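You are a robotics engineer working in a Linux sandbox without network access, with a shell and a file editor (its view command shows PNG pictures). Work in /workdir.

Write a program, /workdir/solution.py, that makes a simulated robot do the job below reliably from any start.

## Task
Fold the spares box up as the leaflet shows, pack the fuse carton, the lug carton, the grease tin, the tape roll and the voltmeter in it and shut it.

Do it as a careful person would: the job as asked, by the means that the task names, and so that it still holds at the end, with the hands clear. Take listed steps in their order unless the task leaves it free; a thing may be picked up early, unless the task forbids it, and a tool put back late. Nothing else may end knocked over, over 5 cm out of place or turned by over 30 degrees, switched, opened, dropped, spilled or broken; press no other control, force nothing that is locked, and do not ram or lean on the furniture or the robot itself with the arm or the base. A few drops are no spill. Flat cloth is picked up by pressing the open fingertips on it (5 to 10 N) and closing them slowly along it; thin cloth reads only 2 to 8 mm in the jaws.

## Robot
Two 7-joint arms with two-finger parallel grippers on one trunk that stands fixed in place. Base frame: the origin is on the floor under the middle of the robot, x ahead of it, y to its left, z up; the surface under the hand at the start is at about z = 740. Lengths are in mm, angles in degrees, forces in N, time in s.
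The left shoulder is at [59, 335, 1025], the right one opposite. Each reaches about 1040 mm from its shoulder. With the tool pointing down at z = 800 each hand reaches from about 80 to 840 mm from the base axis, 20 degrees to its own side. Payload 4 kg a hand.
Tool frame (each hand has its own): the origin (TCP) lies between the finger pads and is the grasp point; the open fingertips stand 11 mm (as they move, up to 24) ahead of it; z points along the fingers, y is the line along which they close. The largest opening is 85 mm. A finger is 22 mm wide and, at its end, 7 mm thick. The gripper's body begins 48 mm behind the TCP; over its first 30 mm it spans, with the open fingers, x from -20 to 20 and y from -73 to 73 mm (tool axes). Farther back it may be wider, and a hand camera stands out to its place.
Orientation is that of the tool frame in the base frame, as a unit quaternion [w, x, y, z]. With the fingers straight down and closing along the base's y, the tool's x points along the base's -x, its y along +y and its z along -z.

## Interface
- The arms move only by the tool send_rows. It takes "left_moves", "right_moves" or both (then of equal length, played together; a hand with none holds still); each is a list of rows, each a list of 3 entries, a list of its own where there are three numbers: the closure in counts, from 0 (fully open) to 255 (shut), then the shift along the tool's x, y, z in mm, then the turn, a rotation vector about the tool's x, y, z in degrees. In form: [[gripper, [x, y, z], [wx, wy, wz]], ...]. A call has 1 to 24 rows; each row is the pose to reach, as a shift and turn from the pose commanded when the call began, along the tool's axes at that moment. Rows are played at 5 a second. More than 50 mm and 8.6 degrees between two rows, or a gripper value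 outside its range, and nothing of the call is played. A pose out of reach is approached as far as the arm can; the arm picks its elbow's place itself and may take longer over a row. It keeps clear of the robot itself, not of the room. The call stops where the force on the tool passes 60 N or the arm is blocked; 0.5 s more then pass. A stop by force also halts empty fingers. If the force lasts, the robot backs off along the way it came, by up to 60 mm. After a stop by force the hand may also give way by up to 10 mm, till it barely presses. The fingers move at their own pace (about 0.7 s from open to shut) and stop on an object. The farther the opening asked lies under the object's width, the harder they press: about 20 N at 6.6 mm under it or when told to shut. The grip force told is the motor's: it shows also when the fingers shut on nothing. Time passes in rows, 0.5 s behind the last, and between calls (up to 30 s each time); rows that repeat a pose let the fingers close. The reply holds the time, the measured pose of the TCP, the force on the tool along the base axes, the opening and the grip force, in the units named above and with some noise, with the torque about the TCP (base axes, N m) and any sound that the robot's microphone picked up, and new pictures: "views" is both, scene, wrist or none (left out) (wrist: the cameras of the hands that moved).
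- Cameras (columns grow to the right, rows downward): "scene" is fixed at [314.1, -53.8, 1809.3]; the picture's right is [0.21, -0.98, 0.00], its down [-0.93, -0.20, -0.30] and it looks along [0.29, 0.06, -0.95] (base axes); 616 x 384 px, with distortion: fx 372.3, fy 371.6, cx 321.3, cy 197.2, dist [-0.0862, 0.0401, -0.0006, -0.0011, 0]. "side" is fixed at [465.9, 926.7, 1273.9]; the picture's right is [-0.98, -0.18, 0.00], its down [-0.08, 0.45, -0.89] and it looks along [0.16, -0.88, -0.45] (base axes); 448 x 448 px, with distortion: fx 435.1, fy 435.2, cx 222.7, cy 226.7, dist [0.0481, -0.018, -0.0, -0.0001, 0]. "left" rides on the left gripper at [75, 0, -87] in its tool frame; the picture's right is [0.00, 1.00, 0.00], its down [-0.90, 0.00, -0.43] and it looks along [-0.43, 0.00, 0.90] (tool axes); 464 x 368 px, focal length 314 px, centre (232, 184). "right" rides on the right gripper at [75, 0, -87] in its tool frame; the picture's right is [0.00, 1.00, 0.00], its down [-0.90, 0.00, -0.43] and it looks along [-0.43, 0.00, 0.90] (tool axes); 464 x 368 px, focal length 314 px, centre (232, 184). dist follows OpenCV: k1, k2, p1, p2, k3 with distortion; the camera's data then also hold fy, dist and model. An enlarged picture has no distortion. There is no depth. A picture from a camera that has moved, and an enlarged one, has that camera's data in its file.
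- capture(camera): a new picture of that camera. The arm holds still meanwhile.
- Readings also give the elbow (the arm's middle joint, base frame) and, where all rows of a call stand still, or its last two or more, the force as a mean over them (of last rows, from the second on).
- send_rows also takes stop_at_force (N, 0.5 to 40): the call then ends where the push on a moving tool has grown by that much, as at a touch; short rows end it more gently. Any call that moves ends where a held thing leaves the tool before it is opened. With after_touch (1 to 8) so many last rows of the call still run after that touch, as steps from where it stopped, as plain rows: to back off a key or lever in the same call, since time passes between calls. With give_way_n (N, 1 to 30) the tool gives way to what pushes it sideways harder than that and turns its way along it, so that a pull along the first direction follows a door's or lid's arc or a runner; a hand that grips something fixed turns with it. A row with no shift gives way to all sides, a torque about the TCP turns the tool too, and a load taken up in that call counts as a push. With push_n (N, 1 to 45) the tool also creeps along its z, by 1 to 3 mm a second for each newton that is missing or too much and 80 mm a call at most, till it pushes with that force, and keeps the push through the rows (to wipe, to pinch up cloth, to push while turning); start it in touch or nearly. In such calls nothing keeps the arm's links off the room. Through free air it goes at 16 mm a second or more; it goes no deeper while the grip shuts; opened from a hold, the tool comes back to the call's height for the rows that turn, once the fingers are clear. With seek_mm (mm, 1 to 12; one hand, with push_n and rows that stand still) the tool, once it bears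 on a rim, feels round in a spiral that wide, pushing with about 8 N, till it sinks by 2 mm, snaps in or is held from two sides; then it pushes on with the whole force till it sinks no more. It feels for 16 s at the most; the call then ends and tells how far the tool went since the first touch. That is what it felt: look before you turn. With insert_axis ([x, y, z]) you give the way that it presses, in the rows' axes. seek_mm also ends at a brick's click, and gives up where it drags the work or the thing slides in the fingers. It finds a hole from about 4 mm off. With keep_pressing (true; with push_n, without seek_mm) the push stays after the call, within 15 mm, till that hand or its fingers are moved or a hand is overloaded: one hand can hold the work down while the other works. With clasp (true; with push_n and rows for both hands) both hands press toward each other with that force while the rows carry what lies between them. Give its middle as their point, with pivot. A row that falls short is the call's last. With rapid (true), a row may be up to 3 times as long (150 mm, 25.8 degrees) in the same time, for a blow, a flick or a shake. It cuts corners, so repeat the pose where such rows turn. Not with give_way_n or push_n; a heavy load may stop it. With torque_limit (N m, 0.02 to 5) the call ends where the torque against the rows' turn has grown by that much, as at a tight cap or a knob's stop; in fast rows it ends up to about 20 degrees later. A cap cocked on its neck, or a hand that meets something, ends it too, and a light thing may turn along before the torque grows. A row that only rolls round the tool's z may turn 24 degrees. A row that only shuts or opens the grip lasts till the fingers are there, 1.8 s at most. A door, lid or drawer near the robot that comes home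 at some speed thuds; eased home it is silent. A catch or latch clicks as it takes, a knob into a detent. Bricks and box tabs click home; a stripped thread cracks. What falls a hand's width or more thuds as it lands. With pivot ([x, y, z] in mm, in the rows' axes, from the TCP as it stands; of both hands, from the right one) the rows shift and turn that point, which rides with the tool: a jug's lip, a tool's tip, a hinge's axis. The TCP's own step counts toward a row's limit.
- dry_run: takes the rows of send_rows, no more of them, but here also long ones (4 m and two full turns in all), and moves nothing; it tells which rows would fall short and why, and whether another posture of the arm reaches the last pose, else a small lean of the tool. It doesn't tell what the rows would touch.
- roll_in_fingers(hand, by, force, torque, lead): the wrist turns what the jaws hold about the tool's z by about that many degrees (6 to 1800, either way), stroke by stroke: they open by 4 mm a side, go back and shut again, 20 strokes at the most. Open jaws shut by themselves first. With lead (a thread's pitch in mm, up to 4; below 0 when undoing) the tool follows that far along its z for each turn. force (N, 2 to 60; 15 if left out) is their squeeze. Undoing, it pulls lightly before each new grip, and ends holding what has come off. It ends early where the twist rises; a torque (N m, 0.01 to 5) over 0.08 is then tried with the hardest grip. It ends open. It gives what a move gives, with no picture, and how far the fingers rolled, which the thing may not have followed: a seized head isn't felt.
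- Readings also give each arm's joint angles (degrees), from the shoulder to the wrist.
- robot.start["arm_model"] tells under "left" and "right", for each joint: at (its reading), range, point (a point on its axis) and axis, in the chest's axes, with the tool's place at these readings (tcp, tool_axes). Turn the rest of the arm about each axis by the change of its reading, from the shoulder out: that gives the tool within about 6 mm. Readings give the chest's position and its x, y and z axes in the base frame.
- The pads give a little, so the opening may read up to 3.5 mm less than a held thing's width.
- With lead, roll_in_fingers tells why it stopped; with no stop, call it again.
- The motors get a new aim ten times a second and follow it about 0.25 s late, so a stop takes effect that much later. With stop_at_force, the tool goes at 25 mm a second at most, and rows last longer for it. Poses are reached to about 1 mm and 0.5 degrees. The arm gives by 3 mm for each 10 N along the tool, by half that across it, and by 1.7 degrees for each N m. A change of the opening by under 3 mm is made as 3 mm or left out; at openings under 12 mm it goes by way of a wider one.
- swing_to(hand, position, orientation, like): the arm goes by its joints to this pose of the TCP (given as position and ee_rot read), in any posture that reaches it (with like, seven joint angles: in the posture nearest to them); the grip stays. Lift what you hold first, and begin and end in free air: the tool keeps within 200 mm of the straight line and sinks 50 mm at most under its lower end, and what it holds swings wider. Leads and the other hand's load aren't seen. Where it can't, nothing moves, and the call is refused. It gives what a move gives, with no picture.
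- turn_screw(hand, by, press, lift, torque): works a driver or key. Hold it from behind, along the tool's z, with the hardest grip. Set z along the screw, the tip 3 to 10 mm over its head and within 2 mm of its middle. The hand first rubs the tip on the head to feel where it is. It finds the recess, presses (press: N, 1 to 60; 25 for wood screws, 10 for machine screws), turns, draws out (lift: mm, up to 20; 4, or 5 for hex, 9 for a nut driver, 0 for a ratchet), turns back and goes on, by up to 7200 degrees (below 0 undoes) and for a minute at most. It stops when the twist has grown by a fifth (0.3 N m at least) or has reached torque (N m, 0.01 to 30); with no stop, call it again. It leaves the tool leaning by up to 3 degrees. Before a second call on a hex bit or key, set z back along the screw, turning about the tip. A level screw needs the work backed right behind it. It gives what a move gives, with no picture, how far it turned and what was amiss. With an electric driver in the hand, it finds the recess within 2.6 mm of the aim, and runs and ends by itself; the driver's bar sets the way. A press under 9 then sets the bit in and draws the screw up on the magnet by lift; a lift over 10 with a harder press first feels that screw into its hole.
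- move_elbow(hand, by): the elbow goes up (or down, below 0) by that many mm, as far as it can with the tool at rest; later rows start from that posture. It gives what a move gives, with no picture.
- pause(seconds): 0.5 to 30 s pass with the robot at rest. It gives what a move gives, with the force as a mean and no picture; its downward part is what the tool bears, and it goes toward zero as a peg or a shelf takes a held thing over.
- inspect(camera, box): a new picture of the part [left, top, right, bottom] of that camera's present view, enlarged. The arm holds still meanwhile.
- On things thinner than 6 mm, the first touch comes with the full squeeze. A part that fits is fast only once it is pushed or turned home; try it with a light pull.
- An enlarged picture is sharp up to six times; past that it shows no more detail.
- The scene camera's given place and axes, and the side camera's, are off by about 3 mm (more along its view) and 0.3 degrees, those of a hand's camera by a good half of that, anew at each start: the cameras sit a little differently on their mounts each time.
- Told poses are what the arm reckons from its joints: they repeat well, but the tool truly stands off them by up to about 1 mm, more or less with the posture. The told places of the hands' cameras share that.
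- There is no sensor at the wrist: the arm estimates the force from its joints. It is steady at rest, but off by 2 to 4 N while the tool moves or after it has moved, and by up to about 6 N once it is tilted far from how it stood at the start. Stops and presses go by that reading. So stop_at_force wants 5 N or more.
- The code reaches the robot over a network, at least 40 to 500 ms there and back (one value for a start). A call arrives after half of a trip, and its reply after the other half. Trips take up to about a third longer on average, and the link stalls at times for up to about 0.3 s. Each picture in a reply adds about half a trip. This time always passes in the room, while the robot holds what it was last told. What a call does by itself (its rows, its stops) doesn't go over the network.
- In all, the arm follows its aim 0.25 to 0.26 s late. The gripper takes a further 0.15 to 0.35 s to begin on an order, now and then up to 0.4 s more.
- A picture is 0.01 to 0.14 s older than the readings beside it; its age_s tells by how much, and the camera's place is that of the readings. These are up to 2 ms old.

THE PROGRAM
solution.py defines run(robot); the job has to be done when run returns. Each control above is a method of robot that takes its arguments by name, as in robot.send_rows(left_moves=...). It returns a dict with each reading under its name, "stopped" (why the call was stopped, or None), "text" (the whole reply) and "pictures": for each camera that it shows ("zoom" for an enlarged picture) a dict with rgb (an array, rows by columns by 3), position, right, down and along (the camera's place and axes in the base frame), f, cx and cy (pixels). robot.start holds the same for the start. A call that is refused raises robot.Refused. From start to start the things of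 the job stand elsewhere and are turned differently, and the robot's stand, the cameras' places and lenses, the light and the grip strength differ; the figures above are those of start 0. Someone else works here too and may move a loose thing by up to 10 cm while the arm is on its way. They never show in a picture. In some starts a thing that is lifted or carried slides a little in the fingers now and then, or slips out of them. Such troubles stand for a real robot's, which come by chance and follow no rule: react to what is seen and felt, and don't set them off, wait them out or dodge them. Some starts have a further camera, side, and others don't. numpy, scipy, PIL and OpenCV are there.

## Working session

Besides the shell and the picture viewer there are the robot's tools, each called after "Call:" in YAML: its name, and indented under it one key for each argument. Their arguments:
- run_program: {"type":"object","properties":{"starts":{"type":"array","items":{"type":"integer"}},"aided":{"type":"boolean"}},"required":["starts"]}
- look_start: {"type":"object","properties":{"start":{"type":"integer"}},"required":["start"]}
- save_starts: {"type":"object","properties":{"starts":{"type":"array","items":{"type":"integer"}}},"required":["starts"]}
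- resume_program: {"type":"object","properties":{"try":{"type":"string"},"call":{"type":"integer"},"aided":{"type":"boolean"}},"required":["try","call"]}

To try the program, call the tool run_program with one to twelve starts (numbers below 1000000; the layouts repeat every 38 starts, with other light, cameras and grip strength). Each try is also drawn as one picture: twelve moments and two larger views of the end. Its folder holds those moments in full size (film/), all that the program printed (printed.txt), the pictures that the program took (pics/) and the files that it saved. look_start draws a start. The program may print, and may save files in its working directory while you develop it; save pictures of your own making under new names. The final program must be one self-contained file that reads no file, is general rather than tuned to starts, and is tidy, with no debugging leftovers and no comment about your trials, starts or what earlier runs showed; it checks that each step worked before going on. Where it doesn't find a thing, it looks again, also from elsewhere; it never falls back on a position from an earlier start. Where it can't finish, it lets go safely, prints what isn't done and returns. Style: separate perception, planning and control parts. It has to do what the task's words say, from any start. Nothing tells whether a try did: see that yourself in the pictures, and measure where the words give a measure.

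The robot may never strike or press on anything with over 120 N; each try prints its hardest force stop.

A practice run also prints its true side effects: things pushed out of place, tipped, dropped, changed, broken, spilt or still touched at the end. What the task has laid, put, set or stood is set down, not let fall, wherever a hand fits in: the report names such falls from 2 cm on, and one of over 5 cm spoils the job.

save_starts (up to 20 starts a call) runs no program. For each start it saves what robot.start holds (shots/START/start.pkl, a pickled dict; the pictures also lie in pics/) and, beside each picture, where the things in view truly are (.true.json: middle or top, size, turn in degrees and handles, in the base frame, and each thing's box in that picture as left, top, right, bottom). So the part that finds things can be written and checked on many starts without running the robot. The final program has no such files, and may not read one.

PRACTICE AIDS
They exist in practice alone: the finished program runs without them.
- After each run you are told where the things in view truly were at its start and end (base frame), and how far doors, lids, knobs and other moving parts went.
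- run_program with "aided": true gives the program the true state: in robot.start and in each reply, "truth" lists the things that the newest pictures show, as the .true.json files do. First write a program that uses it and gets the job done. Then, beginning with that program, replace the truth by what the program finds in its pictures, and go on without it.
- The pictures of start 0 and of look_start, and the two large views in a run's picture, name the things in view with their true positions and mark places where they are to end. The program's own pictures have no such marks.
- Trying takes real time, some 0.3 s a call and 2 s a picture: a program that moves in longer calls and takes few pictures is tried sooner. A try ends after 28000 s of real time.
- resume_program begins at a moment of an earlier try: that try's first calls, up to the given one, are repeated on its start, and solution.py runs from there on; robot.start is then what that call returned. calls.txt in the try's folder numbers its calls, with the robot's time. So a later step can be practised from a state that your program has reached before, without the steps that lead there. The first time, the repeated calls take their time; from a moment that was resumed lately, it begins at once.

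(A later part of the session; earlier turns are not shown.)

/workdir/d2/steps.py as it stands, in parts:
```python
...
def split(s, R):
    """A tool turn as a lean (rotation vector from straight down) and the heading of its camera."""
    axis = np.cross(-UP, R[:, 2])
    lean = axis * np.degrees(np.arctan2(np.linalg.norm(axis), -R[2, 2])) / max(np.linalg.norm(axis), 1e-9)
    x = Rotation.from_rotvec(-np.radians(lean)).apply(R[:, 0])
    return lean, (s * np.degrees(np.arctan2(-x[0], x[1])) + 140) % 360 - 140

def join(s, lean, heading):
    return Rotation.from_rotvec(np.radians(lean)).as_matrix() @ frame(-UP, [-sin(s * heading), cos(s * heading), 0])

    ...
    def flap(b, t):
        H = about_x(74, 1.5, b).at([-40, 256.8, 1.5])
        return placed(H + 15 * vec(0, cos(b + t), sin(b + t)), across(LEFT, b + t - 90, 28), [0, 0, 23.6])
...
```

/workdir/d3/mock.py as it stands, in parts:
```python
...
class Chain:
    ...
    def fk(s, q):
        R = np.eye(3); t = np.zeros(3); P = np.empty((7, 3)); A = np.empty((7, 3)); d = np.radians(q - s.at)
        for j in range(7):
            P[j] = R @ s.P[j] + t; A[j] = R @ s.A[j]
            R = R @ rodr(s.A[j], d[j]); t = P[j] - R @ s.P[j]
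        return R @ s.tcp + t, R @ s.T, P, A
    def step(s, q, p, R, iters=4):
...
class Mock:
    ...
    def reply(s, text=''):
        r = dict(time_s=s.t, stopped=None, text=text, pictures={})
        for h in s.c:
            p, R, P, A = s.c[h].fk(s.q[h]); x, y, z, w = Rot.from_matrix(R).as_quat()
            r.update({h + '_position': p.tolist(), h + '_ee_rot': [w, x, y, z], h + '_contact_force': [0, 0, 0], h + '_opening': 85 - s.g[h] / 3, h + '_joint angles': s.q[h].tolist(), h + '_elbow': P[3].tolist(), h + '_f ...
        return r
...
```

```bash
cd /workdir/d3; cat > geom.py <<'E'
"""Folds the spares box as its leaflet shows, packs the five spares and shuts it.

Parts: geometry, models, perception, planning, control, and the job itself.
Lengths are in mm and angles in degrees. The box's frame has its origin on the table under
the middle of the base, y toward the lid, x to the right and z up.
"""
import itertools
import re
from collections import namedtuple

import cv2
import numpy as np
from scipy import ndimage
from scipy.spatial.transform import Rotation

# ======================================================================== geometry

LEFT, RIGHT = -1, 1
NAME = {LEFT: 'left', RIGHT: 'right'}
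TABLE = 740.0
X, Y, UP = np.eye(3)


def vec(*values):
    return np.array(values, float)


def sin(deg):
    return np.sin(np.radians(deg))


def cos(deg):
    return np.cos(np.radians(deg))


def wrap(deg, period=360):
    return (deg + period / 2) % period - period / 2


def span(first, last, step):
    return np.linspace(first, last, 1 + max(1, int(np.ceil(abs(last - first) / step))))


def rotation(vector):
    return Rotation.from_rotvec(np.radians(vector)).as_matrix()


def rotvec(R):
    return np.degrees(Rotation.from_matrix(R).as_rotvec())


class Pose:
    """A rigid placement; that of a hand may also carry the closure of its jaws."""

    def __init__(self, p, R, grip=None):
        self.p, self.R, self.grip = np.asarray(p, float), R, grip

    def __mul__(self, other):
        return Pose(self.at(other.p), self.R @ other.R, other.grip)

    def inverse(self):
        return Pose(-self.R.T @ self.p, self.R.T)

    def at(self, points):
        return self.p + np.asarray(points, float) @ self.R.T

    def shifted(self, *step):
        return Pose(self.p + np.ravel(step), self.R, self.grip)

    def gripping(self, grip):
        return Pose(self.p, self.R, grip)


def on_table(x, y, yaw):
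    return Pose([x, y, TABLE], rotation(UP * yaw))


def hinged(point, axis, angle):
    """The motion that turns space about an axis through a point."""
    R = rotation(np.asarray(axis, float) * angle)
    return Pose(point - R @ np.asarray(point, float), R)

E
cat > model.py <<'E'

# ======================================================================== models

CARD = 3.0          # thickness of the card
SIDE = 101.5        # the creases round the base lie at x = +-SIDE and y = +-END
END = 74.0
RIM = 48.3          # height of the rolled front wall
LID_CREASE = 119.1
FLAP_CREASE = 256.8
WING_CREASE = 97.0
MIDDLE = vec(0, 61, 0)      # middle of the flat blank
SQUARE = -90.0              # the yaw at which the lid points away from the robot

Panel = namedtuple('Panel', 'parent crease flat outline')


def symmetric(half):
    return half + [(-x, y) for x, y in reversed(half)]


def strip(width, near, far):
    return symmetric([(width, near), (width, far)])


def blank_panels():
    """Each panel with its parent, a point of its crease, the way it lies from there, and its flat outline."""
    panels = {
        'base': Panel(None, None, None, strip(SIDE, -END, END)),
        'front wall': Panel('base', (0, -END), -Y, strip(103.3, -END, -119.3)),
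        'wall top': Panel('front wall', (0, -119.3), -Y, strip(99, -119.3, -125.9)),
        'inner wall': Panel('wall top', (0, -125.9), -Y, symmetric(
            [(99, -125.9), (96, -170.3), (73, -170.3), (71, -173.3), (39, -173.3), (37, -170.3)])),
        'back wall': Panel('base', (0, END), Y, strip(101.8, END, LID_CREASE)),
        'lid': Panel('back wall', (0, LID_CREASE), Y, strip(98, LID_CREASE, 258)),
        'lid flap': Panel('lid', (0, FLAP_CREASE), Y, symmetric([(92.8, FLAP_CREASE), (80.7, 295.7)])),
    }
    for s, name in NAME.items():
        def mirrored(*points):
            return [(s * x, y) for x, y in points]
        panels[name + ' side'] = Panel('base', (s * SIDE, 0), s * X, mirrored(
            (SIDE, -71), (147.3, -71), (147.3, 71), (SIDE, 71)))
        panels[name + ' front ear'] = Panel(name + ' side', (0, -70.7), -Y, mirrored(
            (105.2, -70.7), (145.7, -70.7), (145.7, -109.5), (135.5, -130), (105.2, -130)))
        panels[name + ' back ear'] = Panel(name + ' side', (0, 70.5), Y, mirrored(
            (105.2, 70.5), (145.7, 70.5), (145.7, 104), (135.5, 124.3), (105.2, 124.3)))
        panels[name + ' lid wing'] = Panel('lid', (s * WING_CREASE, 0), s * X, mirrored(
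            (97, 126.5), (104, 128), (115, 134), (125, 146), (134.8, 165), (134.8, 237), (97, 251.9)))
    return panels


PANELS = blank_panels()
CREASES = [name for name in PANELS if name != 'base']


def folded(angles):
    """Where the flat blank's points go, panel by panel, in the box's frame."""
    poses = {'base': Pose(np.zeros(3), np.eye(3))}
    for name in CREASES:
        parent, crease, flat, _ = PANELS[name]
        poses[name] = poses[parent]
        if angles.get(name):
            poses[name] = poses[parent] * hinged(vec(*crease, CARD / 2), np.cross(flat, UP), angles[name])
    return poses


# A spare's size, its place and yaw in the box, and the jaws' direction from its length; in packing order.
Spare = namedtuple('Spare', 'length width height round place yaw jaws')
SPARES = {
    'voltmeter': Spare(58, 36, 20, False, (60, 23), 90, 90),
    'tape roll': Spare(52, 52, 19, True, (-3, 24), 0, 0),
    'grease tin': Spare(48, 48, 19, True, (-60, 22), 55, 0),
    'fuse carton': Spare(66, 40, 18, False, (44, -31), 0, 0),
    'lug carton': Spare(70, 38, 20, False, (-42, -32), 0, 0),
}

OPEN, SHUT = 0, 255
TIP = vec(0, 0, 23.6)       # the end of the shut fingers in the tool's frame, and their corners
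TIP_CORNERS = np.array([[x, y, z] for x in (-11, 11) for y, z in ((-13, 18), (-4.3, 23.6), (4.3, 23.6), (13, 18))])
INWARD, AWAY, OUTWARD = 90, 0, -90      # where a hand's camera faces


def closure(opening):
    return SHUT if opening <= 0 else int(round((85 - opening) * 3))


def tip_depth(opening):
    """How far the fingertips stand ahead of the TCP at this opening."""
    return np.sqrt(57 ** 2 - (opening / 2 - 6.4) ** 2) - 33

E
cat > poses.py <<'E'

# ======================================================================== planning: hand poses


def hand(s, heading, side=0, toward=0):
    """The turn of a hand that leans to its own side and toward the robot, with its camera at that heading."""
    x = vec(-sin(s * heading), cos(heading), 0)
    return rotation(Y * s * side) @ rotation(X * toward) @ np.column_stack([x, np.cross(x, UP), -UP])


def lean_and_heading(s, R):
    axis = np.cross(R[:, 2], UP)
    size = max(np.linalg.norm(axis), 1e-9)
    lean = axis / size * np.degrees(np.arctan2(size, -R[2, 2]))
    x = rotation(-lean) @ R[:, 0]
    return lean, wrap(s * np.degrees(np.arctan2(-x[0], x[1])) - 40) + 40


def placed(point, R, tool_point=TIP, grip=SHUT):
    return Pose(point - R @ np.asarray(tool_point, float), R, grip)


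def touching(point, normal, R):
    """The shut fingers touch a plane at a point, from the side that its normal points to."""
    depth = -(TIP_CORNERS @ R.T) @ normal
    weight = np.exp((depth - depth.max()) / 1.5)
    contact = weight @ TIP_CORNERS / weight.sum()
    return placed(point + (depth.max() + (R @ contact) @ normal) * normal, R, contact)


def jaw(point, R, toward, opening):
    """The open hand with the end of one pad at a point: that of the finger on the side `toward`."""
    side = np.sign(R[:, 1] @ toward)
    return placed(point, R, [0, side * max(opening, 10) / 2, tip_depth(opening)], closure(opening))


def grounded(pose, height):
    """The shut hand shifted up or down till its lowest corner is at that height."""
    return pose.shifted(0, 0, height - pose.at(TIP_CORNERS)[:, 2].min())


def pressing(point, R, depth=13):
    """Poses that set the shut fingers on a point; the arm's give turns the depth into a steady push."""
    touch = touching(point, UP, R)
    return [touch.shifted(0, 0, z) for z in (12, 2, -depth / 2, -depth)]


class Crease:
    """A crease through a point; its panel lies along `flat` at 0 degrees and along `raised` at 90."""

    def __init__(self, point, flat, raised=UP):
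        self.point, self.flat, self.raised = vec(*point), flat, raised

    def outward(self, angle):
        return sin(angle) * self.flat - cos(angle) * self.raised

    def at(self, angle, radius, gap=0.0):
        """A point on the panel's outer face, or that far off it."""
        along = cos(angle) * self.flat + sin(angle) * self.raised
        return self.point + radius * along + (CARD / 2 + gap) * self.outward(angle)

    def push(self, angle, radius, R, gap=0.0):
        return touching(self.at(angle, radius, gap), self.outward(angle), R)


def transit(s, here, there, height):
    """A way up, round and across to a place over `there`, with the fingertips at least that high.

    The hand rolls the way that its last joint allows. Between leans of different directions
    it stands upright, which keeps the wrist from flipping over.
    """
    here, there = (pose.shifted(0, 0, max(0, height - pose.at(TIP)[2])) for pose in (here, there))
    (lean, first), (new_lean, last) = lean_and_heading(s, here.R), lean_and_heading(s, there.R)
    way = [here]
    if abs(last - first) > 15:
        way += [Pose(here.p, rotation(lean) @ hand(s, h), there.grip) for h in span(first, last, 92)[1:]]
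    sizes = np.linalg.norm(lean), np.linalg.norm(new_lean)
    if min(sizes) > 15 and lean @ new_lean < 0.5 * sizes[0] * sizes[1]:
        way.append(Pose((here.p + there.p) / 2, hand(s, last), there.grip))
    return way + [there]

E
cat > ctrl.py <<'E'

# ======================================================================== control


class Blocked(Exception):
    """A move ended early: something was in the way, or a pose was out of reach."""


class Arms:
    """Moves the hands through poses of the base frame and keeps track of what they were last told."""

    def __init__(self, robot):
        self.robot, self.reply, self.clicks = robot, robot.start, 0
        self.aim = {s: self.measured(s).gripping(closure(min(85, self.opening(s)))) for s in NAME}

    def measured(self, s):
        w, x, y, z = self.reply[NAME[s] + '_ee_rot']
        return Pose(self.reply[NAME[s] + '_position'], Rotation.from_quat([x, y, z, w]).as_matrix())

    def force(self, s):
        return vec(*self.reply[NAME[s] + '_contact_force'])

    def opening(self, s):
        return self.reply[NAME[s] + '_opening']

    def joints(self, s):
        return vec(*self.reply[NAME[s] + '_joint angles'])

    def call(self, control, **arguments):
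        self.reply = getattr(self.robot, control)(**arguments)
        self.clicks += sum(line.count('click') for line in self.reply['text'].split('\n') if 'heard' in line)

    def wait(self, seconds):
        self.call('pause', seconds=seconds)

    def picture(self, camera):
        return self.robot.capture(camera=camera)['pictures'][camera]

    def rows(self, s, way, step):
        """The way cut into rows that are short enough."""
        rows, a = [], self.aim[s]
        for b in way:
            turn, shift = rotvec(a.R.T @ b.R), b.p - a.p
            only_rolls = np.linalg.norm(shift) < 0.01 and np.hypot(*turn[:2]) < 0.01
            count = max(np.linalg.norm(shift) / step, np.linalg.norm(turn) / (23 if only_rolls else 8.4))
            count = max(1, int(np.ceil(count - 1e-6)))
            grip = a.grip if b.grip is None else b.grip
            rows += [Pose(a.p + shift * k, a.R @ rotation(turn * k), grip) for k in np.arange(1, count + 1) / count]
            a = rows[-1]
        return rows

    def move(self, ways, step=48):
        """Play a way for one hand, or for each at the same time."""
        rows = {s: self.rows(s, way, step) for s, way in ways.items()}
        for _ in range(12):
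            count = max(map(len, rows.values()))
            rows = {s: r + [r[-1]] * (count - len(r)) for s, r in rows.items()}
            aims = dict(self.aim)
            played = self.send({s: r[:24] for s, r in rows.items()})
            if played == count:
                return
            rest = {s: rows[s][played:] if s in rows else [aims[s]] for s in NAME
                    if s in rows or self.reply['stopped']}
            rows = {s: self.rows(s, way, step) for s, way in rest.items()}
        raise Blocked('the move keeps being stopped')

    def send(self, rows):
        """Play one call; returns how many of its rows are done."""
        moves = {}
        for s, poses in rows.items():
            steps = [self.aim[s].inverse() * pose for pose in poses]
            moves[NAME[s] + '_moves'] = [[q.grip, q.p.tolist(), rotvec(q.R).tolist()] for q in steps]
        self.call('send_rows', **moves)
        played, stopped = len(poses), self.reply['stopped']
        if stopped:
            row = re.search(r'row (\d+)', stopped)
            played = int(row.group(1)) - 1 if row else 0
        for s in NAME:
            told = rows[s][min(played, len(poses) - 1)] if s in rows else self.aim[s]
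            short = NAME[s] + ' hand out of reach' in self.reply['text']
            self.aim[s] = self.measured(s).gripping(told.grip) if stopped or short else told
        if stopped and 'left the tool' not in stopped:
            raise Blocked(stopped.split(';')[0])
        if 'out of reach' in self.reply['text']:
            raise Blocked('a pose is out of reach')
        return played

    def swing(self, s, pose, like):
        """Take up the pose, in free air, in the posture nearest to those joint angles."""
        x, y, z, w = Rotation.from_matrix(pose.R).as_quat()
        try:
            self.call('swing_to', hand=NAME[s], position=pose.p.tolist(), orientation=[w, x, y, z], like=list(like))
        except self.robot.Refused:
            return
        self.aim[s] = self.measured(s).gripping(self.aim[s].grip) if self.reply['stopped'] else pose

E
cat > fold.py <<'E'

# ======================================================================== control: the folds

FRONT, BACK = LEFT, RIGHT       # the hands that work on the front wall and on the lid


class Hands:
    """Both hands, moved in the frame of something that lies on the table."""

    def __init__(self, arms, frame):
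        self.arms, self.frame = arms, frame

    def aim(self, s):
        return self.frame.inverse() * self.arms.aim[s]

    def go(self, ways, step=48):
        self.arms.move({s: [self.frame * pose for pose in way] for s, way in ways.items()}, step)

    def reach(self, ways, height=90):
        """Like go, with a free way to over each hand's first pose before it."""
        self.go({s: transit(s, self.aim(s), way[0], height) + way for s, way in ways.items()})


def holding(s, x, lean=45):
    return pressing(vec(x, 0, CARD), hand(s, INWARD, lean))


def scooping(s, point, lean=35):
    """The part-open hand with its lower finger as a wedge under a side."""
    return jaw(point, hand(s, AWAY, lean), s * X, 40)


def tilt_by_edge(hands):
    """Raise the flat blank by friction on its right edge; that starts the crease of the left side."""
    def at(angle, reach=242):
        point = vec(reach * cos(angle) - SIDE, 30, reach * sin(angle) - 0.5)
        return placed(point, hand(RIGHT, INWARD), TIP + 11 * X)
    clear = at(0, 260)
    hands.reach({LEFT: holding(LEFT, -SIDE), RIGHT: [clear.shifted(0, 0, 20), clear.shifted(0, 0, 8)]})
    creep = [at(0, reach) for reach in span(257, 242, 3.75)] + [at(angle) for angle in (0, 0.5, 1, 1.5, 2, 3, 4)]
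    hands.go({RIGHT: creep + [at(angle) for angle in span(5.5, 42, 2.2)] + [at(42)] * 5
              + [at(angle) for angle in span(39, 0.5, 3.5)] + [at(0.5, 267)]})


def tilt_by_side(hands, s):
    """Raise the blank by its started side; that starts the crease of the other."""
    far = Crease((-s * SIDE, 0, 4), s * X)
    hands.reach({-s: holding(-s, -s * SIDE), s: [scooping(s, vec(s * 160, 0, z)) for z in (20, 4)]})
    angles = [*span(3, 45, 4), *[45] * 6, *span(41, 3, 5)]
    hands.go({s: [scooping(s, vec(s * x, 0, 4)) for x in (146, 135)]
              + [scooping(s, far.at(angle, 230, -CARD / 2)) for angle in angles]
              + [scooping(s, vec(s * x, 0, 4)) for x in (137, 160)]})


def fold_side(hands, s):
    """Fold a started side far over and hold it there, so that it springs back to upright."""
    side = Crease((s * SIDE, 0, CARD / 2), s * X)

    def at(angle):
        return scooping(s, side.at(angle, 35), np.interp(angle, [125, 160], [35, 22]))
    hands.reach({-s: holding(-s, 0), s: [scooping(s, vec(s * 160, 0, z)) for z in (20, 4)]})
    hands.go({s: [scooping(s, vec(s * x, 0, 4)) for x in (148, 137)] + [at(angle) for angle in span(15, 160, 10)]})
    hands.arms.wait(3.5)
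    hands.go({s: [at(angle) for angle in span(148, 80, 14)] + [at(80).shifted(s * 20, 0, 5)]})


def fold_ear(hands, s, end):
    """Fold in the front (end = -1) or the back ear of a raised side."""
    ear, R = Crease((s * (SIDE + 1), end * 70.6, 14), end * Y, -s * X), hand(s, AWAY)
    radius = 42 - 2 * end
    ways = {s: [ear.push(-30, radius, R, 10)]}
    hold = holding(-s, -s * 5, 40)
    if np.linalg.norm(hands.aim(-s).p - hold[-1].p) > 3:
        ways[-s] = hold
    hands.reach(ways, 80)
    hands.go({s: [ear.push(angle, radius, R) for angle in span(-20, 158, 14)]})
    hands.arms.wait(3.5)
    hands.go({s: [ear.push(angle, radius, R) for angle in span(143, 80, 21)] + [ear.push(80, radius, R, 6)]})


ROLL_X = BACK * 62      # where the front wall is rolled: near the hand that holds the box


def holding_side(lift=0, grip=SHUT, height=10):
    """The pinch on a side, with the box rolled by that angle about the foot of the other side."""
    point = vec(BACK * (2 * SIDE * cos(lift) - SIDE), 32, height + 2 * SIDE * sin(lift))
    return placed(point, hand(BACK, AWAY, 0, -18), grip=grip)


def take_side(hands, front_way):
    over = holding_side(grip=closure(50))
    hands.reach({FRONT: front_way, BACK: [over.shifted(BACK * 3, 0, 35), over.shifted(BACK, 0, 0)]})
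    hands.go({BACK: [holding_side()]})


def roll_front_wall(hands):
    """Raise the front wall and crease its top and inner part over the ears. The side stays pinched."""
    def finger(lean):
        return hand(FRONT, OUTWARD, 0, lean)
    ready = touching(vec(ROLL_X, -194, CARD), UP, finger(35))
    take_side(hands, [ready])
    lowering = [holding_side(lift) for lift in (12, 8, 4, 1)] + [holding_side(height=z) for z in (3, -4)]
    hands.go({BACK: [holding_side(lift) for lift in (2, 5, 9, 12, 12, 12)] + lowering,
              FRONT: [ready.shifted(0, y, 0) for y in (0, 0, 0, 0, 6, 12, 17, 22, 27, 32, 32, 32)]})
    wall = Crease((ROLL_X, -END, CARD / 2), -Y)
    top = Crease((ROLL_X, -END, RIM - CARD / 2), -Y)
    inner = Crease((ROLL_X, -67.4, RIM - CARD / 2), -Y)
    hands.go({FRONT: [wall.push(angle, 80, finger(35)) for angle in span(16, 90, 9)]
              + [top.push(90 + angle, 42, finger(35 - 35 * angle / 90)) for angle in span(0, 90, 12)]
              + [inner.push(180 + angle, 35, finger(0)) for angle in span(0, 54, 6)]})
    hands.arms.wait(2)
    hands.go({FRONT: [inner.push(angle, 35, finger(0)) for angle in (210, 180)]
              + [placed(vec(ROLL_X, y, z), finger(lean)) for y, z, lean in ((-50, 75, 5), (-80, 90, 12), (-110, 95, 20))]})


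def squeeze_front_wall(hands):
    """Catch the rolled wall in the jaws and squeeze it together, so that the tabs come over the slots."""
    def at(y, z, lean, opening=42):
        return jaw(vec(ROLL_X, y, z), hand(FRONT, OUTWARD, 0, lean), -Y, opening)
    catch = [at(y, z, 25) for y, z in ((-140, 80), (-135, 60), (-125, 45), (-110, 42), (-95, 42), (-84, 42), (-76, 41))]
    sink = [at(-75.3, z, lean) for z, lean in ((36, 22), (31, 18), (27, 14), (23, 10), (18, 6), (13, 3), (9, 0), (6, 0))]
    hands.go({FRONT: catch + sink})
    squeeze = [at(-75.5, z, 0, opening) for opening, z in ((36, 6), (30, 6), (24, 7), (18, 8), (12, 8), (0, 8))]
    hands.go({FRONT: [pose for pose in squeeze for _ in range(4)]})
    thickness = hands.arms.opening(FRONT)
    hands.go({FRONT: [squeeze[-1].gripping(closure(45))], BACK: [holding_side(grip=closure(40))]})
    return thickness


def press_tabs(hands):
    """Press on the wall's top, so that the tabs click into their slots."""
    hands.reach({FRONT: [placed(vec(0, -70, z), hand(FRONT, OUTWARD)) for z in (56, 48, 42, 36, 36, 60)]}, 75)


def fold_flap(hands):
    """Raise the back wall by the lid's flap, then pinch the flap and fold it in."""
    hold = placed(vec(FRONT * 30, -70.7, 12), hand(FRONT, OUTWARD))
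    x = BACK * 40

    def pitched(angle):
        return hinged(vec(0, -END - CARD / 2, 0), X, angle)

    def hook(pitch, back, opening):
        edge = (pitched(pitch) * folded({'back wall': back})['back wall']).at([x, 295.7, 0])
        return jaw(edge - 24 * UP, hand(BACK, OUTWARD, 28), Y, opening)

    def pinch(back, lid, flap, grip=SHUT):
        point = folded({'back wall': back, 'lid': lid, 'lid flap': flap})['lid flap'].at([x, FLAP_CREASE + 15, CARD / 2])
        return placed(point, rotation(X * (back + lid + flap - 90)) @ hand(BACK, OUTWARD, 28), grip=grip)
    hands.reach({FRONT: [hold.shifted(0, 0, z).gripping(closure(40)) for z in (45, 0)],
                 BACK: [hook(40, 0, 80).shifted(0, 32, 12)]})
    hands.go({FRONT: [hold]})
    hands.go({FRONT: [pitched(angle) * hold for angle in span(0, 40, 8)]})
    path = [(40 * (1 - t), 75 * t) for t in span(0, 1, 0.1)] + [(0, 83), (0, 91), (0, 99)]
    openings = np.linspace(80, 30, len(path))
    hands.go({BACK: [hook(40, 0, 80).shifted(0, 8, 0)] + [hook(*step, w) for step, w in zip(path, openings)],
              FRONT: [pitched(pitch) * hold for pitch, _ in path[:1] + path]})
    hands.go({BACK: [pinch(88, 12, 0)] * 4})
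    hands.go({BACK: [pinch(88 - 83 * t, 12 - 12 * t, 108 * t) for t in span(0, 1, 0.08)]})
    hands.arms.wait(2)
    hands.go({BACK: [pinch(5 + 15 * t, 0, 108 - 38 * t) for t in span(0.2, 1, 0.2)]})
    hands.go({BACK: [pinch(20, 0, 70, closure(70))], FRONT: [hold.gripping(closure(40))]})
    hands.go({BACK: [pinch(20, 0, 70, closure(70)).shifted(BACK * 50, -20, 80)], FRONT: [hands.aim(FRONT).shifted(0, 0, 70)]})


def fold_wing(hands, s, back):
    """Lay a finger under a wing of the hovering lid, press the lid flat and fold the wing far over."""
    R = hand(s, INWARD, 35, 25)

    def at(angle, gap=0):
        y = np.interp(angle, [45, 120], [185, 208])
        return Crease((s * WING_CREASE, y, CARD / 2), s * X).push(angle, 27, R, gap)

    def on_lid(angle):
        point = folded({'back wall': angle})['lid'].at([-s * 12, 200, CARD])
        return touching(point, UP, hand(-s, INWARD, 40, 15))
    under = grounded(at(33), 1.5)
    hands.reach({s: [under.shifted(s * 25, 0, 0), under], -s: [on_lid(back + 15)]}, 110)
    hands.go({-s: [on_lid(angle) for angle in span(back + 5, 1, 7)] + [on_lid(0).shifted(0, 0, z) for z in (-6, -13)]})
    hands.go({s: [at(angle) for angle in span(45, 175, 13)]})
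    hands.arms.wait(3.5)
    back_off = [at(angle) for angle in span(160, 80, 20)] + [at(80, 15), at(80, 15).shifted(s * 10, 0, 20)]
    hands.go({s: back_off, -s: [hands.aim(-s)] * (len(back_off) - 1) + [on_lid(angle) for angle in (-2, 1, 5, 10, 16, 25)]})


def lid_frame(back, lid):
    return folded({'back wall': back, 'lid': lid})['lid']


def lower_lid(hands, back):
    """With the front wall held down, push the back wall up and the lid over, till its wings are in the box."""
    R = hand(BACK, INWARD, 50)
    flank = np.vstack([TIP_CORNERS] + [TIP_CORNERS[[0, 3, 4, 7]] - depth * UP for depth in range(1, 32)])

    def push(back, lid):
        frame = lid_frame(back, lid)
        point = frame.at([BACK * 76, LID_CREASE + np.interp(back + lid, [15, 90], [105, 90]), 0])
        pose, normal = placed(point, R), frame.R[:, 2]
        points = pose.at(flank)
        return pose.shifted(-normal * ((points[np.abs(points[:, 0]) < 98.5] - point) @ normal).max())
    under = grounded(push(back, 0), 2)
    hold = pressing(vec(BACK * 10, -71, RIM), hand(FRONT, AWAY, 0, 38), 16)
    hands.reach({BACK: [under.shifted(BACK * 50, 0, 0), under], FRONT: hold}, 110)
    hands.go({BACK: [push(angle, 0) for angle in span(back, 90, 8)] + [push(90, angle) for angle in span(6, 58, 6)]})
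    hands.go({FRONT: [hold[1], hold[1].shifted(0, -30, 30), hold[1].shifted(0, -65, 65)]})


def fork(lid, along, gap=0, lean=38, opening=39):
    """The open hand astride the flap's crease: one fingertip on the lid, the other in front of the flap."""
    point = lid_frame(90, lid).at([0, FLAP_CREASE + along, -gap])
    return jaw(point, hand(FRONT, OUTWARD, 0, lean - 90 + lid), Y, opening)


def tuck_flap(hands):
    """Take the lid over, back the box from behind, turn the flap in behind the front wall and press the lid shut."""
    stop = touching(vec(0, END + CARD / 2, 22), Y, hand(BACK, AWAY, 25))
    hands.reach({FRONT: [fork(56, -13, 25, 48), fork(58, -13, 10, 46), fork(62, -13, 0, 42), fork(66, -13)]}, 130)
    here = hands.aim(BACK)
    hands.go({BACK: [here.shifted(0, 8, 15), here.shifted(0, 70, 20)]})
    hands.reach({BACK: [stop.shifted(0, 14, 45), stop.shifted(0, 10, 0), stop]}, 100)
    hands.go({FRONT: [fork(66, along) for along in span(-18, -42, 5)] + [fork(lid, -42) for lid in (69, 72, 75, 78, 80)]})
    let_go = [fork(80, -42, 0, 38 - 28 * t, 39 + 36 * t) for t in span(0.2, 1, 0.2)]
    hands.go({FRONT: let_go + [fork(lid, -42, 0, 90 - lid, 75) for lid in (83, 86, 89, 91, 93)]})
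    hands.arms.wait(2.5)
    hands.go({FRONT: [hands.aim(FRONT).shifted(0, 0, z) for z in (10, 60)],
              BACK: [stop, stop.shifted(0, 12, 0), stop.shifted(0, 15, 70)]})

E
cat > /workdir/tmp/t2.py <<'E'
import sys,numpy as np; sys.path.insert(0,'/workdir/d3')
from mock import *
exec(''.join(open(f'/workdir/d3/{n}.py').read() for n in ('geom','model','poses','ctrl','fold')))
np.set_printoptions(precision=0,suppress=True,linewidth=200)
def posture(c,pose,psi,s):
    q=np.array([0,40,-20,85,0,55,80.]); q=c.step(q,pose.p,pose.R,60)
    def sw(q):
        p,R,P,A=c.fk(q); S,E,W=P[1],P[3],P[5]; a=(W-S)/np.linalg.norm(W-S); e=(E-S)-a*((E-S)@a); u=UP-a*a[2]; u/=np.linalg.norm(u); o=s*np.cross(a,u)
        return np.degrees(np.arctan2(e@o,e@u))
    for i in range(200):
        e=psi-sw(q)
        if abs(e)<.5: break
        q2=q.copy(); q2[2]-=np.clip(e,-5,5)*1.0; q=c.step(q2,pose.p,pose.R,6)
    return q,sw
def overlook(s,y=60): return placed(vec(s*100,y,190),hand(s,INWARD,38))
def main(X0,y0,psi,verbose=True):
    m=Mock(4); F=on_table(X0,y0,SQUARE); q={}; SW={}
    for s in NAME: q[NAME[s]],SW[s]=posture(m.c[NAME[s]],on_table(520,0,SQUARE)*placed(vec(s*260,0,340),hand(s,INWARD,25)),psi[s],s)
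    print(q); m=Mock(4,q); arms=Arms(m); H=Hands(arms,F)
    look=lambda: H.reach({s:[overlook(s)] for s in NAME},110)
    steps=[('edge',lambda:tilt_by_edge(H)),0,('tilt',lambda:tilt_by_side(H,LEFT)),0,('sides',lambda:[fold_side(H,s) for s in NAME]),0,('ears',lambda:[fold_ear(H,s,e) for s in NAME for e in(-1,1)]),0,
      ('roll',lambda:roll_front_wall(H)),('sq',lambda:squeeze_front_wall(H)),('tabs',lambda:press_tabs(H)),0,('flap',lambda:fold_flap(H)),0,('wings',lambda:[fold_wing(H,s,15) for s in NAME]),0,('lower',lambda:lower_lid(H,15)),('tuck',lambda:tuck_flap(H)),0]
    look()
    for st in steps:
        name,f=st or ('look',look); n=len(m.trace); t=m.t
        try: f()
        except Blocked as e: print(name,'BLOCKED',arms.reply['text'])
        out=f'{name:6s}{m.t-t:5.1f}s'
        for s in NAME:
            Q=np.array([d[NAME[s]][0] for _,d in m.trace[n:]])
            out+=f" | psi{SW[s](Q[-1]):4.0f} "+' '.join(f'j{j+1}[{Q[:,j].min():4.0f},{Q[:,j].max():4.0f}]' for j in (3,4,5,6))
        if verbose or st: print(out)
    print(m.t); return m
if __name__=='__main__': main(float(sys.argv[1]),float(sys.argv[2]),{LEFT:float(sys.argv[3]),RIGHT:float(sys.argv[4])},len(sys.argv)>5)
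E
cd /workdir; python tmp/t2.py 490 -60 20 5 v;  python tmp/t2.py 480 -180 20 5; python tmp/t2.py 500 10 20 5
```

```text
{'left': array([-32.,  26., -37.,  74., -10.,  84.,  88.]), 'right': array([-16.,  22., -11.,  75., -21.,  87.,  98.])}
edge   14.1s | psi  42 j4[  89, 108] j5[ -19, -15] j6[  14,  47] j7[  84, 105] | psi  -1 j4[  87, 102] j5[ -34,  -2] j6[  35,  62] j7[  71, 109]
look    2.7s | psi  27 j4[  89, 108] j5[ -20, -16] j6[  18,  47] j7[  84, 102] | psi  10 j4[  91, 101] j5[ -34,  -3] j6[  40,  61] j7[  81, 110]
tilt   11.1s | psi  18 j4[  89, 109] j5[ -43, -16] j6[  24,  52] j7[   4,  84] | psi  21 j4[  91, 109] j5[ -47, -34] j6[  35,  61] j7[ 110, 143]
look    2.9s | psi  28 j4[  89, 108] j5[ -41, -14] j6[  32,  47] j7[  22,  90] | psi  10 j4[  91, 109] j5[ -46, -34] j6[  38,  61] j7[ 110, 139]
sides  27.8s | psi  44 j4[  89, 109] j5[ -42, -10] j6[   9,  52] j7[   2,  90] | psi   1 j4[  91, 110] j5[ -64, -34] j6[  24,  61] j7[  28, 139]
look    2.9s | psi  30 j4[  89, 103] j5[ -15, -12] j6[  12,  46] j7[  81,  88] | psi  11 j4[  91, 109] j5[ -50, -33] j6[  45,  60] j7[  40, 119]
ears   50.4s | psi  40 j4[  63, 112] j5[ -33,  15] j6[  11,  66] j7[ -42,  81] | psi -18 j4[  78, 126] j5[ -61, -18] j6[  22,  60] j7[ -12, 130]
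look    3.5s | psi  37 j4[  89, 102] j5[  -2,   0] j6[  14,  45] j7[  69,  73] | psi  10 j4[  76,  91] j5[ -34,  -3] j6[  56,  64] j7[  -5, 109]
roll BLOCKED left row 18 out of reach [ 111.   45.   44.  105.   10.   32. -175.]
roll    5.1s | psi -34 j4[  86, 106] j5[ -42,  14] j6[  22,  60] j7[-175,  73] | psi -11 j4[  72,  92] j5[ -44, -12] j6[  59,  79] j7[  -8, 109]
sq     11.1s | psi  -7 j4[  74, 105] j5[ -10,   3] j6[  25,  53] j7[-170,-133] | psi -11 j4[  74,  74] j5[ -17, -17] j6[  70,  70] j7[  -5,  -5]
tabs    2.9s | psi  -7 j4[  74,  88] j5[ -10,  -9] j6[  48,  59] j7[-135,-129] | psi -11 j4[  74,  74] j5[ -17, -17] j6[  70,  70] j7[  -5,  -5]
look    4.1s | psi  46 j4[  82,  91] j5[  -9,  27] j6[  45,  62] j7[-131,  63] | psi  16 j4[  69,  91] j5[ -28,   4] j6[  56,  82] j7[  -7, 105]
flap   23.6s | psi  -2 j4[  89, 120] j5[ -36,  11] j6[   2,  53] j7[-164,  63] | psi -14 j4[  43, 101] j5[ -60, -28] j6[  33,  84] j7[ -87, 105]
look    3.9s | psi  52 j4[  87,  92] j5[  -3,  33] j6[  47,  62] j7[-132,  56] | psi  14 j4[  46,  91] j5[ -44, -19] j6[  59,  82] j7[ -80, 107]
wings  29.8s | psi  46 j4[  76, 101] j5[  19,  34] j6[  -5,  47] j7[  45,  56] | psi  29 j4[  83, 101] j5[ -43, -30] j6[   4,  59] j7[ 107, 135]
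look    2.3s | psi  52 j4[  78,  89] j5[  19,  28] j6[  25,  47] j7[  49,  56] | psi  14 j4[  91,  96] j5[ -41, -31] j6[  17,  59] j7[ 107, 128]
lower  11.5s | psi  -5 j4[  78, 112] j5[ -10,  66] j6[  25,  65] j7[-129,  56] | psi  23 j4[  49, 107] j5[ -42, -31] j6[  43,  75] j7[ 107, 130]
tuck BLOCKED left row 4 out of reach [ 107.   38.   46.  112.   21.   27. -175.]
tuck    3.3s | psi -10 j4[  89, 112] j5[   0,  54] j6[  27,  47] j7[-175,-119] | psi  23 j4[ 107, 107] j5[ -42, -42] j6[  43,  43] j7[ 130, 130]
look    3.9s | psi  48 j4[  89,  97] j5[   0,  39] j6[  39,  51] j7[-141,  60] | psi  14 j4[  91, 107] j5[ -42, -30] j6[  44,  59] j7[ 107, 129]
219.39999999999773
{'left': array([-32.,  26., -37.,  74., -10.,  84.,  88.]), 'right': array([-16.,  22., -11.,  75., -21.,  87.,  98.])}
edge   14.1s | psi  44 j4[  84, 103] j5[ -15, -12] j6[   7,  42] j7[  71,  90] | psi  -1 j4[  88, 106] j5[ -31,  -2] j6[  33,  70] j7[  85, 119]
tilt   11.1s | psi  21 j4[  84, 104] j5[ -44, -13] j6[  19,  47] j7[ -10,  72] | psi  14 j4[  88, 104] j5[ -39, -32] j6[  48,  70] j7[ 120, 146]
sides  27.8s | psi  42 j4[  84, 104] j5[ -41,  -6] j6[   7,  46] j7[ -14,  75] | psi  -4 j4[  88, 112] j5[ -57, -32] j6[  36,  70] j7[  43, 146]
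ears   50.4s | psi  35 j4[  41,  97] j5[ -32,   9] j6[  11,  77] j7[ -50,  68] | psi -18 j4[  86, 134] j5[ -55, -17] j6[  17,  70] j7[   7, 140]
roll   21.3s | psi -23 j4[  37,  85] j5[ -47,   2] j6[  40,  78] j7[-175,  67] | psi -14 j4[  80,  95] j5[ -42, -13] j6[  57,  76] j7[   7, 120]
sq     10.7s | psi -13 j4[  45,  72] j5[ -15,  -3] j6[  48,  70] j7[-160,-141] | psi -14 j4[  83,  83] j5[ -17, -16] j6[  64,  66] j7[   8,   8]
tabs    2.9s | psi -12 j4[  45,  65] j5[ -15, -14] j6[  61,  76] j7[-142,-136] | psi -14 j4[  83,  83] j5[ -16, -16] j6[  66,  66] j7[   8,   8]
flap   23.6s | psi -10 j4[  69,  98] j5[ -42,   4] j6[  22,  64] j7[-167,  59] | psi -18 j4[  48, 103] j5[ -66, -28] j6[  43,  88] j7[ -75, 117]
wings  29.8s | psi  35 j4[  66,  96] j5[   8,  18] j6[  -7,  41] j7[  46,  55] | psi  20 j4[  86,  99] j5[ -52, -30] j6[  18,  70] j7[ 119, 152]
lower  11.5s | psi -13 j4[  58,  88] j5[ -20,  35] j6[  35,  74] j7[-102,  56] | psi  15 j4[  40, 103] j5[ -39, -31] j6[  59,  88] j7[ 114, 138]
tuck   18.4s | psi -10 j4[  60,  88] j5[ -13,  33] j6[  37,  69] j7[-172,-100] | psi  -6 j4[  88, 103] j5[ -49, -37] j6[  47,  74] j7[  24, 138]
250.69999999999675
{'left': array([-32.,  26., -37.,  74., -10.,  84.,  88.]), 'right': array([-16.,  22., -11.,  75., -21.,  87.,  98.])}
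edge   14.1s | psi  40 j4[  88, 107] j5[ -19, -16] j6[  22,  52] j7[  90, 111] | psi  -1 j4[  79,  96] j5[ -34,  -3] j6[  39,  65] j7[  64, 102]
tilt   11.1s | psi  16 j4[  88, 108] j5[ -40, -16] j6[  30,  57] j7[  10,  90] | psi  26 j4[  89, 107] j5[ -49, -34] j6[  28,  56] j7[ 103, 137]
sides  27.8s | psi  43 j4[  88, 108] j5[ -40, -10] j6[  14,  57] j7[   9,  98] | psi   3 j4[  89, 108] j5[ -66, -34] j6[  19,  56] j7[  19, 131]
ears   50.4s | psi  41 j4[  70, 119] j5[ -31,  17] j6[  15,  63] j7[ -35,  87] | psi -19 j4[  69, 118] j5[ -62, -19] j6[  19,  60] j7[ -19, 120]
roll BLOCKED left row 18 out of reach [ 113.   41.   48.  118.   12.   23. -175.]
roll    5.1s | psi -33 j4[  88, 120] j5[ -39,  21] j6[  11,  60] j7[-175,  79] | psi -12 j4[  62,  89] j5[ -46, -14] j6[  56,  84] j7[ -15, 103]
sq     11.1s | psi  -3 j4[  85, 118] j5[  -5,   7] j6[  15,  46] j7[-170,-131] | psi -12 j4[  65,  65] j5[ -20, -20] j6[  75,  75] j7[ -11, -11]
tabs    2.9s | psi  -2 j4[  85,  97] j5[  -5,  -4] j6[  42,  53] j7[-132,-127] | psi -12 j4[  65,  65] j5[ -20, -20] j6[  75,  75] j7[ -11, -11]
flap   23.6s | psi   2 j4[  88, 131] j5[ -31,  16] j6[ -12,  56] j7[-158,  65] | psi -15 j4[  33,  95] j5[ -58, -29] j6[  33,  85] j7[ -95,  99]
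wings  29.8s | psi  53 j4[  78,  99] j5[  24,  43] j6[   1,  53] j7[  46,  59] | psi  28 j4[  78, 100] j5[ -47, -34] j6[  -1,  56] j7[ 102, 132]
lower  11.5s | psi  -1 j4[  85, 123] j5[  -4,  92] j6[  26,  62] j7[-151,  58] | psi  22 j4[  48, 106] j5[ -49, -34] j6[  39,  72] j7[ 103, 129]
tuck BLOCKED left row 4 out of reach [ 110.   34.   54.  124.   24.   18. -175.]
tuck    3.3s | psi  -8 j4[  99, 124] j5[   2,  67] j6[  18,  42] j7[-175,-128] | psi  22 j4[ 106, 106] j5[ -49, -49] j6[  39,  39] j7[ 129, 129]
219.19999999999774
```

```bash
cd /workdir; sed -i 's/hand(FRONT, OUTWARD/hand(FRONT, INWARD/g' d3/fold.py; for p in -20 0; do python tmp/t2.py 490 -60 $p -10; done; python tmp/t2.py 480 -180 -10 0; python tmp/t2.py 500 10 -10 0
```

```text
{'left': array([ 17.,  24.,  42.,  76., -39.,  95., 113.]), 'right': array([  5.,  22.,  22.,  76., -32.,  91., 107.])}
edge   14.1s | psi -15 j4[  91, 110] j5[ -88, -61] j6[  60,  70] j7[ 116, 157] | psi -16 j4[  88, 102] j5[ -50, -19] j6[  39,  70] j7[  85, 122]
tilt   11.1s | psi -26 j4[  91, 110] j5[ -83, -61] j6[  61,  76] j7[  25, 116] | psi  -4 j4[  92, 110] j5[ -70, -50] j6[  54,  70] j7[ 122, 159]
sides  27.8s | psi -14 j4[  91, 110] j5[ -94, -61] j6[  54,  76] j7[  28, 149] | psi -13 j4[  92, 110] j5[ -79, -50] j6[  45,  70] j7[  38, 156]
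ears   50.4s | psi   2 j4[  64, 114] j5[ -81, -29] j6[  36,  76] j7[  -5, 140] | psi -27 j4[  78, 126] j5[ -72, -27] j6[  27,  68] j7[  -2, 148]
roll   20.1s | psi -21 j4[  69, 106] j5[ -53,  -3] j6[  21,  62] j7[  13, 111] | psi -20 j4[  72,  92] j5[ -50, -20] j6[  61,  81] j7[  -2, 116]
sq     10.7s | psi -10 j4[  74,  98] j5[ -14,  -2] j6[  30,  53] j7[  26,  50] | psi -20 j4[  75,  75] j5[ -26, -25] j6[  71,  72] j7[   1,   1]
tabs    2.9s | psi  -9 j4[  74,  88] j5[ -14, -12] j6[  49,  60] j7[  48,  53] | psi -20 j4[  75,  75] j5[ -25, -25] j6[  72,  72] j7[   1,   1]
flap   23.2s | psi  -8 j4[  90, 120] j5[ -44,  -7] j6[   2,  56] j7[  28, 105] | psi -22 j4[  44, 101] j5[ -70, -37] j6[  39,  86] j7[ -85, 112]
wings  29.8s | psi   6 j4[  77, 101] j5[ -82, -43] j6[ -12,  56] j7[ 104, 161] | psi  20 j4[  83, 101] j5[ -65, -38] j6[   6,  62] j7[ 113, 157]
lower  11.5s | psi -41 j4[  79, 113] j5[ -55, -11] j6[  12,  67] j7[ -60, 107] | psi  13 j4[  49, 108] j5[ -52, -38] j6[  50,  78] j7[ 113, 139]
tuck   18.4s | psi  -2 j4[  83, 112] j5[ -11,  25] j6[  21,  56] j7[ -59,  46] | psi  -9 j4[  83, 108] j5[ -58, -42] j6[  46,  66] j7[  13, 139]
247.29999999999694
{'left': array([ -9.,  21.,   0.,  75., -25.,  88., 101.]), 'right': array([  5.,  22.,  22.,  76., -32.,  91., 107.])}
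edge   14.1s | psi  22 j4[  90, 109] j5[ -64, -40] j6[  27,  55] j7[ 103, 145] | psi -16 j4[  88, 102] j5[ -50, -19] j6[  39,  70] j7[  85, 122]
tilt   11.1s | psi  -0 j4[  90, 109] j5[ -67, -40] j6[  39,  61] j7[  15, 103] | psi  -4 j4[  92, 110] j5[ -70, -50] j6[  54,  70] j7[ 122, 159]
sides  27.8s | psi  30 j4[  90, 109] j5[ -67, -40] j6[  17,  61] j7[  16, 136] | psi -13 j4[  92, 110] j5[ -79, -50] j6[  45,  70] j7[  38, 156]
ears   50.4s | psi  33 j4[  64, 113] j5[ -50,  -3] j6[  13,  67] j7[ -26, 103] | psi -27 j4[  78, 126] j5[ -72, -27] j6[  27,  68] j7[  -2, 148]
roll   20.1s | psi  -0 j4[  68, 106] j5[ -26,  39] j6[  26,  60] j7[ -28,  92] | psi -20 j4[  72,  92] j5[ -50, -20] j6[  61,  81] j7[  -2, 116]
sq     10.7s | psi  12 j4[  74,  98] j5[  15,  32] j6[  34,  53] j7[  -3,  30] | psi -20 j4[  75,  75] j5[ -26, -25] j6[  71,  72] j7[   1,   1]
tabs    2.9s | psi  12 j4[  74,  87] j5[  13,  14] j6[  49,  60] j7[  29,  32] | psi -20 j4[  75,  75] j5[ -25, -25] j6[  72,  72] j7[   1,   1]
flap   23.2s | psi  12 j4[  89, 120] j5[ -12,  35] j6[   2,  53] j7[ -16,  81] | psi -22 j4[  44, 101] j5[ -70, -37] j6[  39,  86] j7[ -85, 112]
wings  29.8s | psi  31 j4[  77, 101] j5[ -11,  -4] j6[  -4,  46] j7[  78,  89] | psi  20 j4[  83, 101] j5[ -65, -38] j6[   6,  62] j7[ 113, 157]
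lower  11.5s | psi -22 j4[  78, 112] j5[ -33,  31] j6[  14,  64] j7[ -99,  82] | psi  13 j4[  49, 108] j5[ -52, -38] j6[  50,  78] j7[ 113, 139]
tuck   18.4s | psi  12 j4[  82, 112] j5[  12,  50] j6[  25,  57] j7[ -97,  34] | psi  -9 j4[  83, 108] j5[ -58, -42] j6[  46,  66] j7[  13, 139]
247.29999999999694
{'left': array([  5.,  22.,  22.,  76., -32.,  91., 107.]), 'right': array([ -9.,  21.,   0.,  75., -25.,  88., 101.])}
edge   14.1s | psi   7 j4[  85, 105] j5[ -88, -52] j6[  35,  55] j7[  98, 149] | psi  -6 j4[  89, 106] j5[ -36,  -7] j6[  33,  73] j7[  89, 124]
tilt   11.1s | psi -10 j4[  85, 105] j5[ -79, -51] j6[  42,  61] j7[   6,  98] | psi   6 j4[  89, 105] j5[ -47, -37] j6[  52,  73] j7[ 124, 153]
sides  27.8s | psi  10 j4[  85, 105] j5[ -86, -52] j6[  29,  61] j7[   5, 137] | psi  -9 j4[  89, 112] j5[ -60, -37] j6[  42,  73] j7[  48, 153]
ears   50.4s | psi  19 j4[  42,  98] j5[ -61, -20] j6[  18,  81] j7[ -30, 114] | psi -22 j4[  86, 134] j5[ -58, -21] j6[  19,  73] j7[  11, 147]
roll   20.1s | psi -18 j4[  37,  85] j5[ -44,   6] j6[  40,  77] j7[   1,  93] | psi -17 j4[  80,  95] j5[ -44, -16] j6[  57,  78] j7[   9, 123]
sq     10.7s | psi  -8 j4[  45,  72] j5[ -11,   2] j6[  47,  69] j7[  17,  37] | psi -17 j4[  83,  83] j5[ -20, -20] j6[  65,  67] j7[  11,  11]
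tabs    2.9s | psi  -8 j4[  45,  65] j5[ -10, -10] j6[  61,  75] j7[  36,  41] | psi -17 j4[  83,  83] j5[ -20, -20] j6[  67,  67] j7[  11,  11]
flap   23.2s | psi  -7 j4[  69,  98] j5[ -37,   3] j6[  22,  63] j7[   8,  89] | psi -22 j4[  48, 104] j5[ -69, -31] j6[  45,  89] j7[ -73, 119]
wings  29.8s | psi   9 j4[  67,  96] j5[ -49, -37] j6[  -9,  47] j7[  89, 113] | psi  16 j4[  86,  99] j5[ -60, -33] j6[  21,  71] j7[ 121, 158]
lower  11.5s | psi -41 j4[  59,  89] j5[ -53,  -6] j6[  31,  76] j7[ -71,  91] | psi  11 j4[  40, 103] j5[ -42, -34] j6[  61,  89] j7[ 115, 141]
tuck   18.4s | psi  -1 j4[  59,  88] j5[  -5,  22] j6[  38,  68] j7[ -70,  37] | psi  -9 j4[  89, 103] j5[ -52, -41] j6[  49,  76] j7[  26, 141]
247.69999999999692
{'left': array([  5.,  22.,  22.,  76., -32.,  91., 107.]), 'right': array([ -9.,  21.,   0.,  75., -25.,  88., 101.])}
edge   14.1s | psi  -2 j4[  90, 108] j5[ -73, -51] j6[  51,  67] j7[ 117, 156] | psi  -6 j4[  79,  96] j5[ -40,  -8] j6[  40,  66] j7[  69, 107]
tilt   11.1s | psi -16 j4[  90, 109] j5[ -72, -50] j6[  55,  73] j7[  28, 116] | psi  17 j4[  89, 108] j5[ -60, -40] j6[  34,  59] j7[ 107, 146]
sides  27.8s | psi   3 j4[  90, 109] j5[ -80, -50] j6[  43,  73] j7[  31, 151] | psi  -1 j4[  89, 108] j5[ -70, -40] j6[  25,  59] j7[  21, 141]
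ears   50.4s | psi  19 j4[  71, 120] j5[ -58, -15] j6[  25,  73] j7[  -7, 133] | psi -22 j4[  69, 118] j5[ -65, -21] j6[  22,  61] j7[ -17, 128]
roll   20.1s | psi  -6 j4[  80, 119] j5[ -39,  28] j6[  10,  60] j7[ -14, 109] | psi -14 j4[  62,  89] j5[ -47, -16] j6[  57,  84] j7[ -13, 105]
sq     10.7s | psi   8 j4[  85, 110] j5[  10,  26] j6[  23,  46] j7[   5,  38] | psi -14 j4[  65,  65] j5[ -22, -22] j6[  74,  75] j7[ -10, -10]
tabs    2.9s | psi   8 j4[  85,  96] j5[   9,  10] j6[  43,  53] j7[  37,  42] | psi -14 j4[  65,  65] j5[ -22, -22] j6[  75,  75] j7[ -10, -10]
flap   23.2s | psi   9 j4[  89, 131] j5[ -20,  24] j6[ -12,  53] j7[   8,  94] | psi -17 j4[  33,  96] j5[ -61, -31] j6[  34,  85] j7[ -95, 101]
wings  29.8s | psi  29 j4[  79,  99] j5[ -22, -16] j6[   1,  52] j7[  92, 109] | psi  26 j4[  78, 100] j5[ -52, -36] j6[  -1,  57] j7[ 104, 137]
lower  11.5s | psi -28 j4[  86, 125] j5[ -37,  28] j6[   1,  60] j7[ -91,  94] | psi  20 j4[  48, 106] j5[ -52, -36] j6[  41,  72] j7[ 104, 132]
tuck   18.4s | psi   9 j4[  91, 124] j5[  10,  54] j6[  14,  52] j7[ -90,  42] | psi  -7 j4[  75, 106] j5[ -59, -39] j6[  41,  59] j7[   3, 132]
247.09999999999695
```

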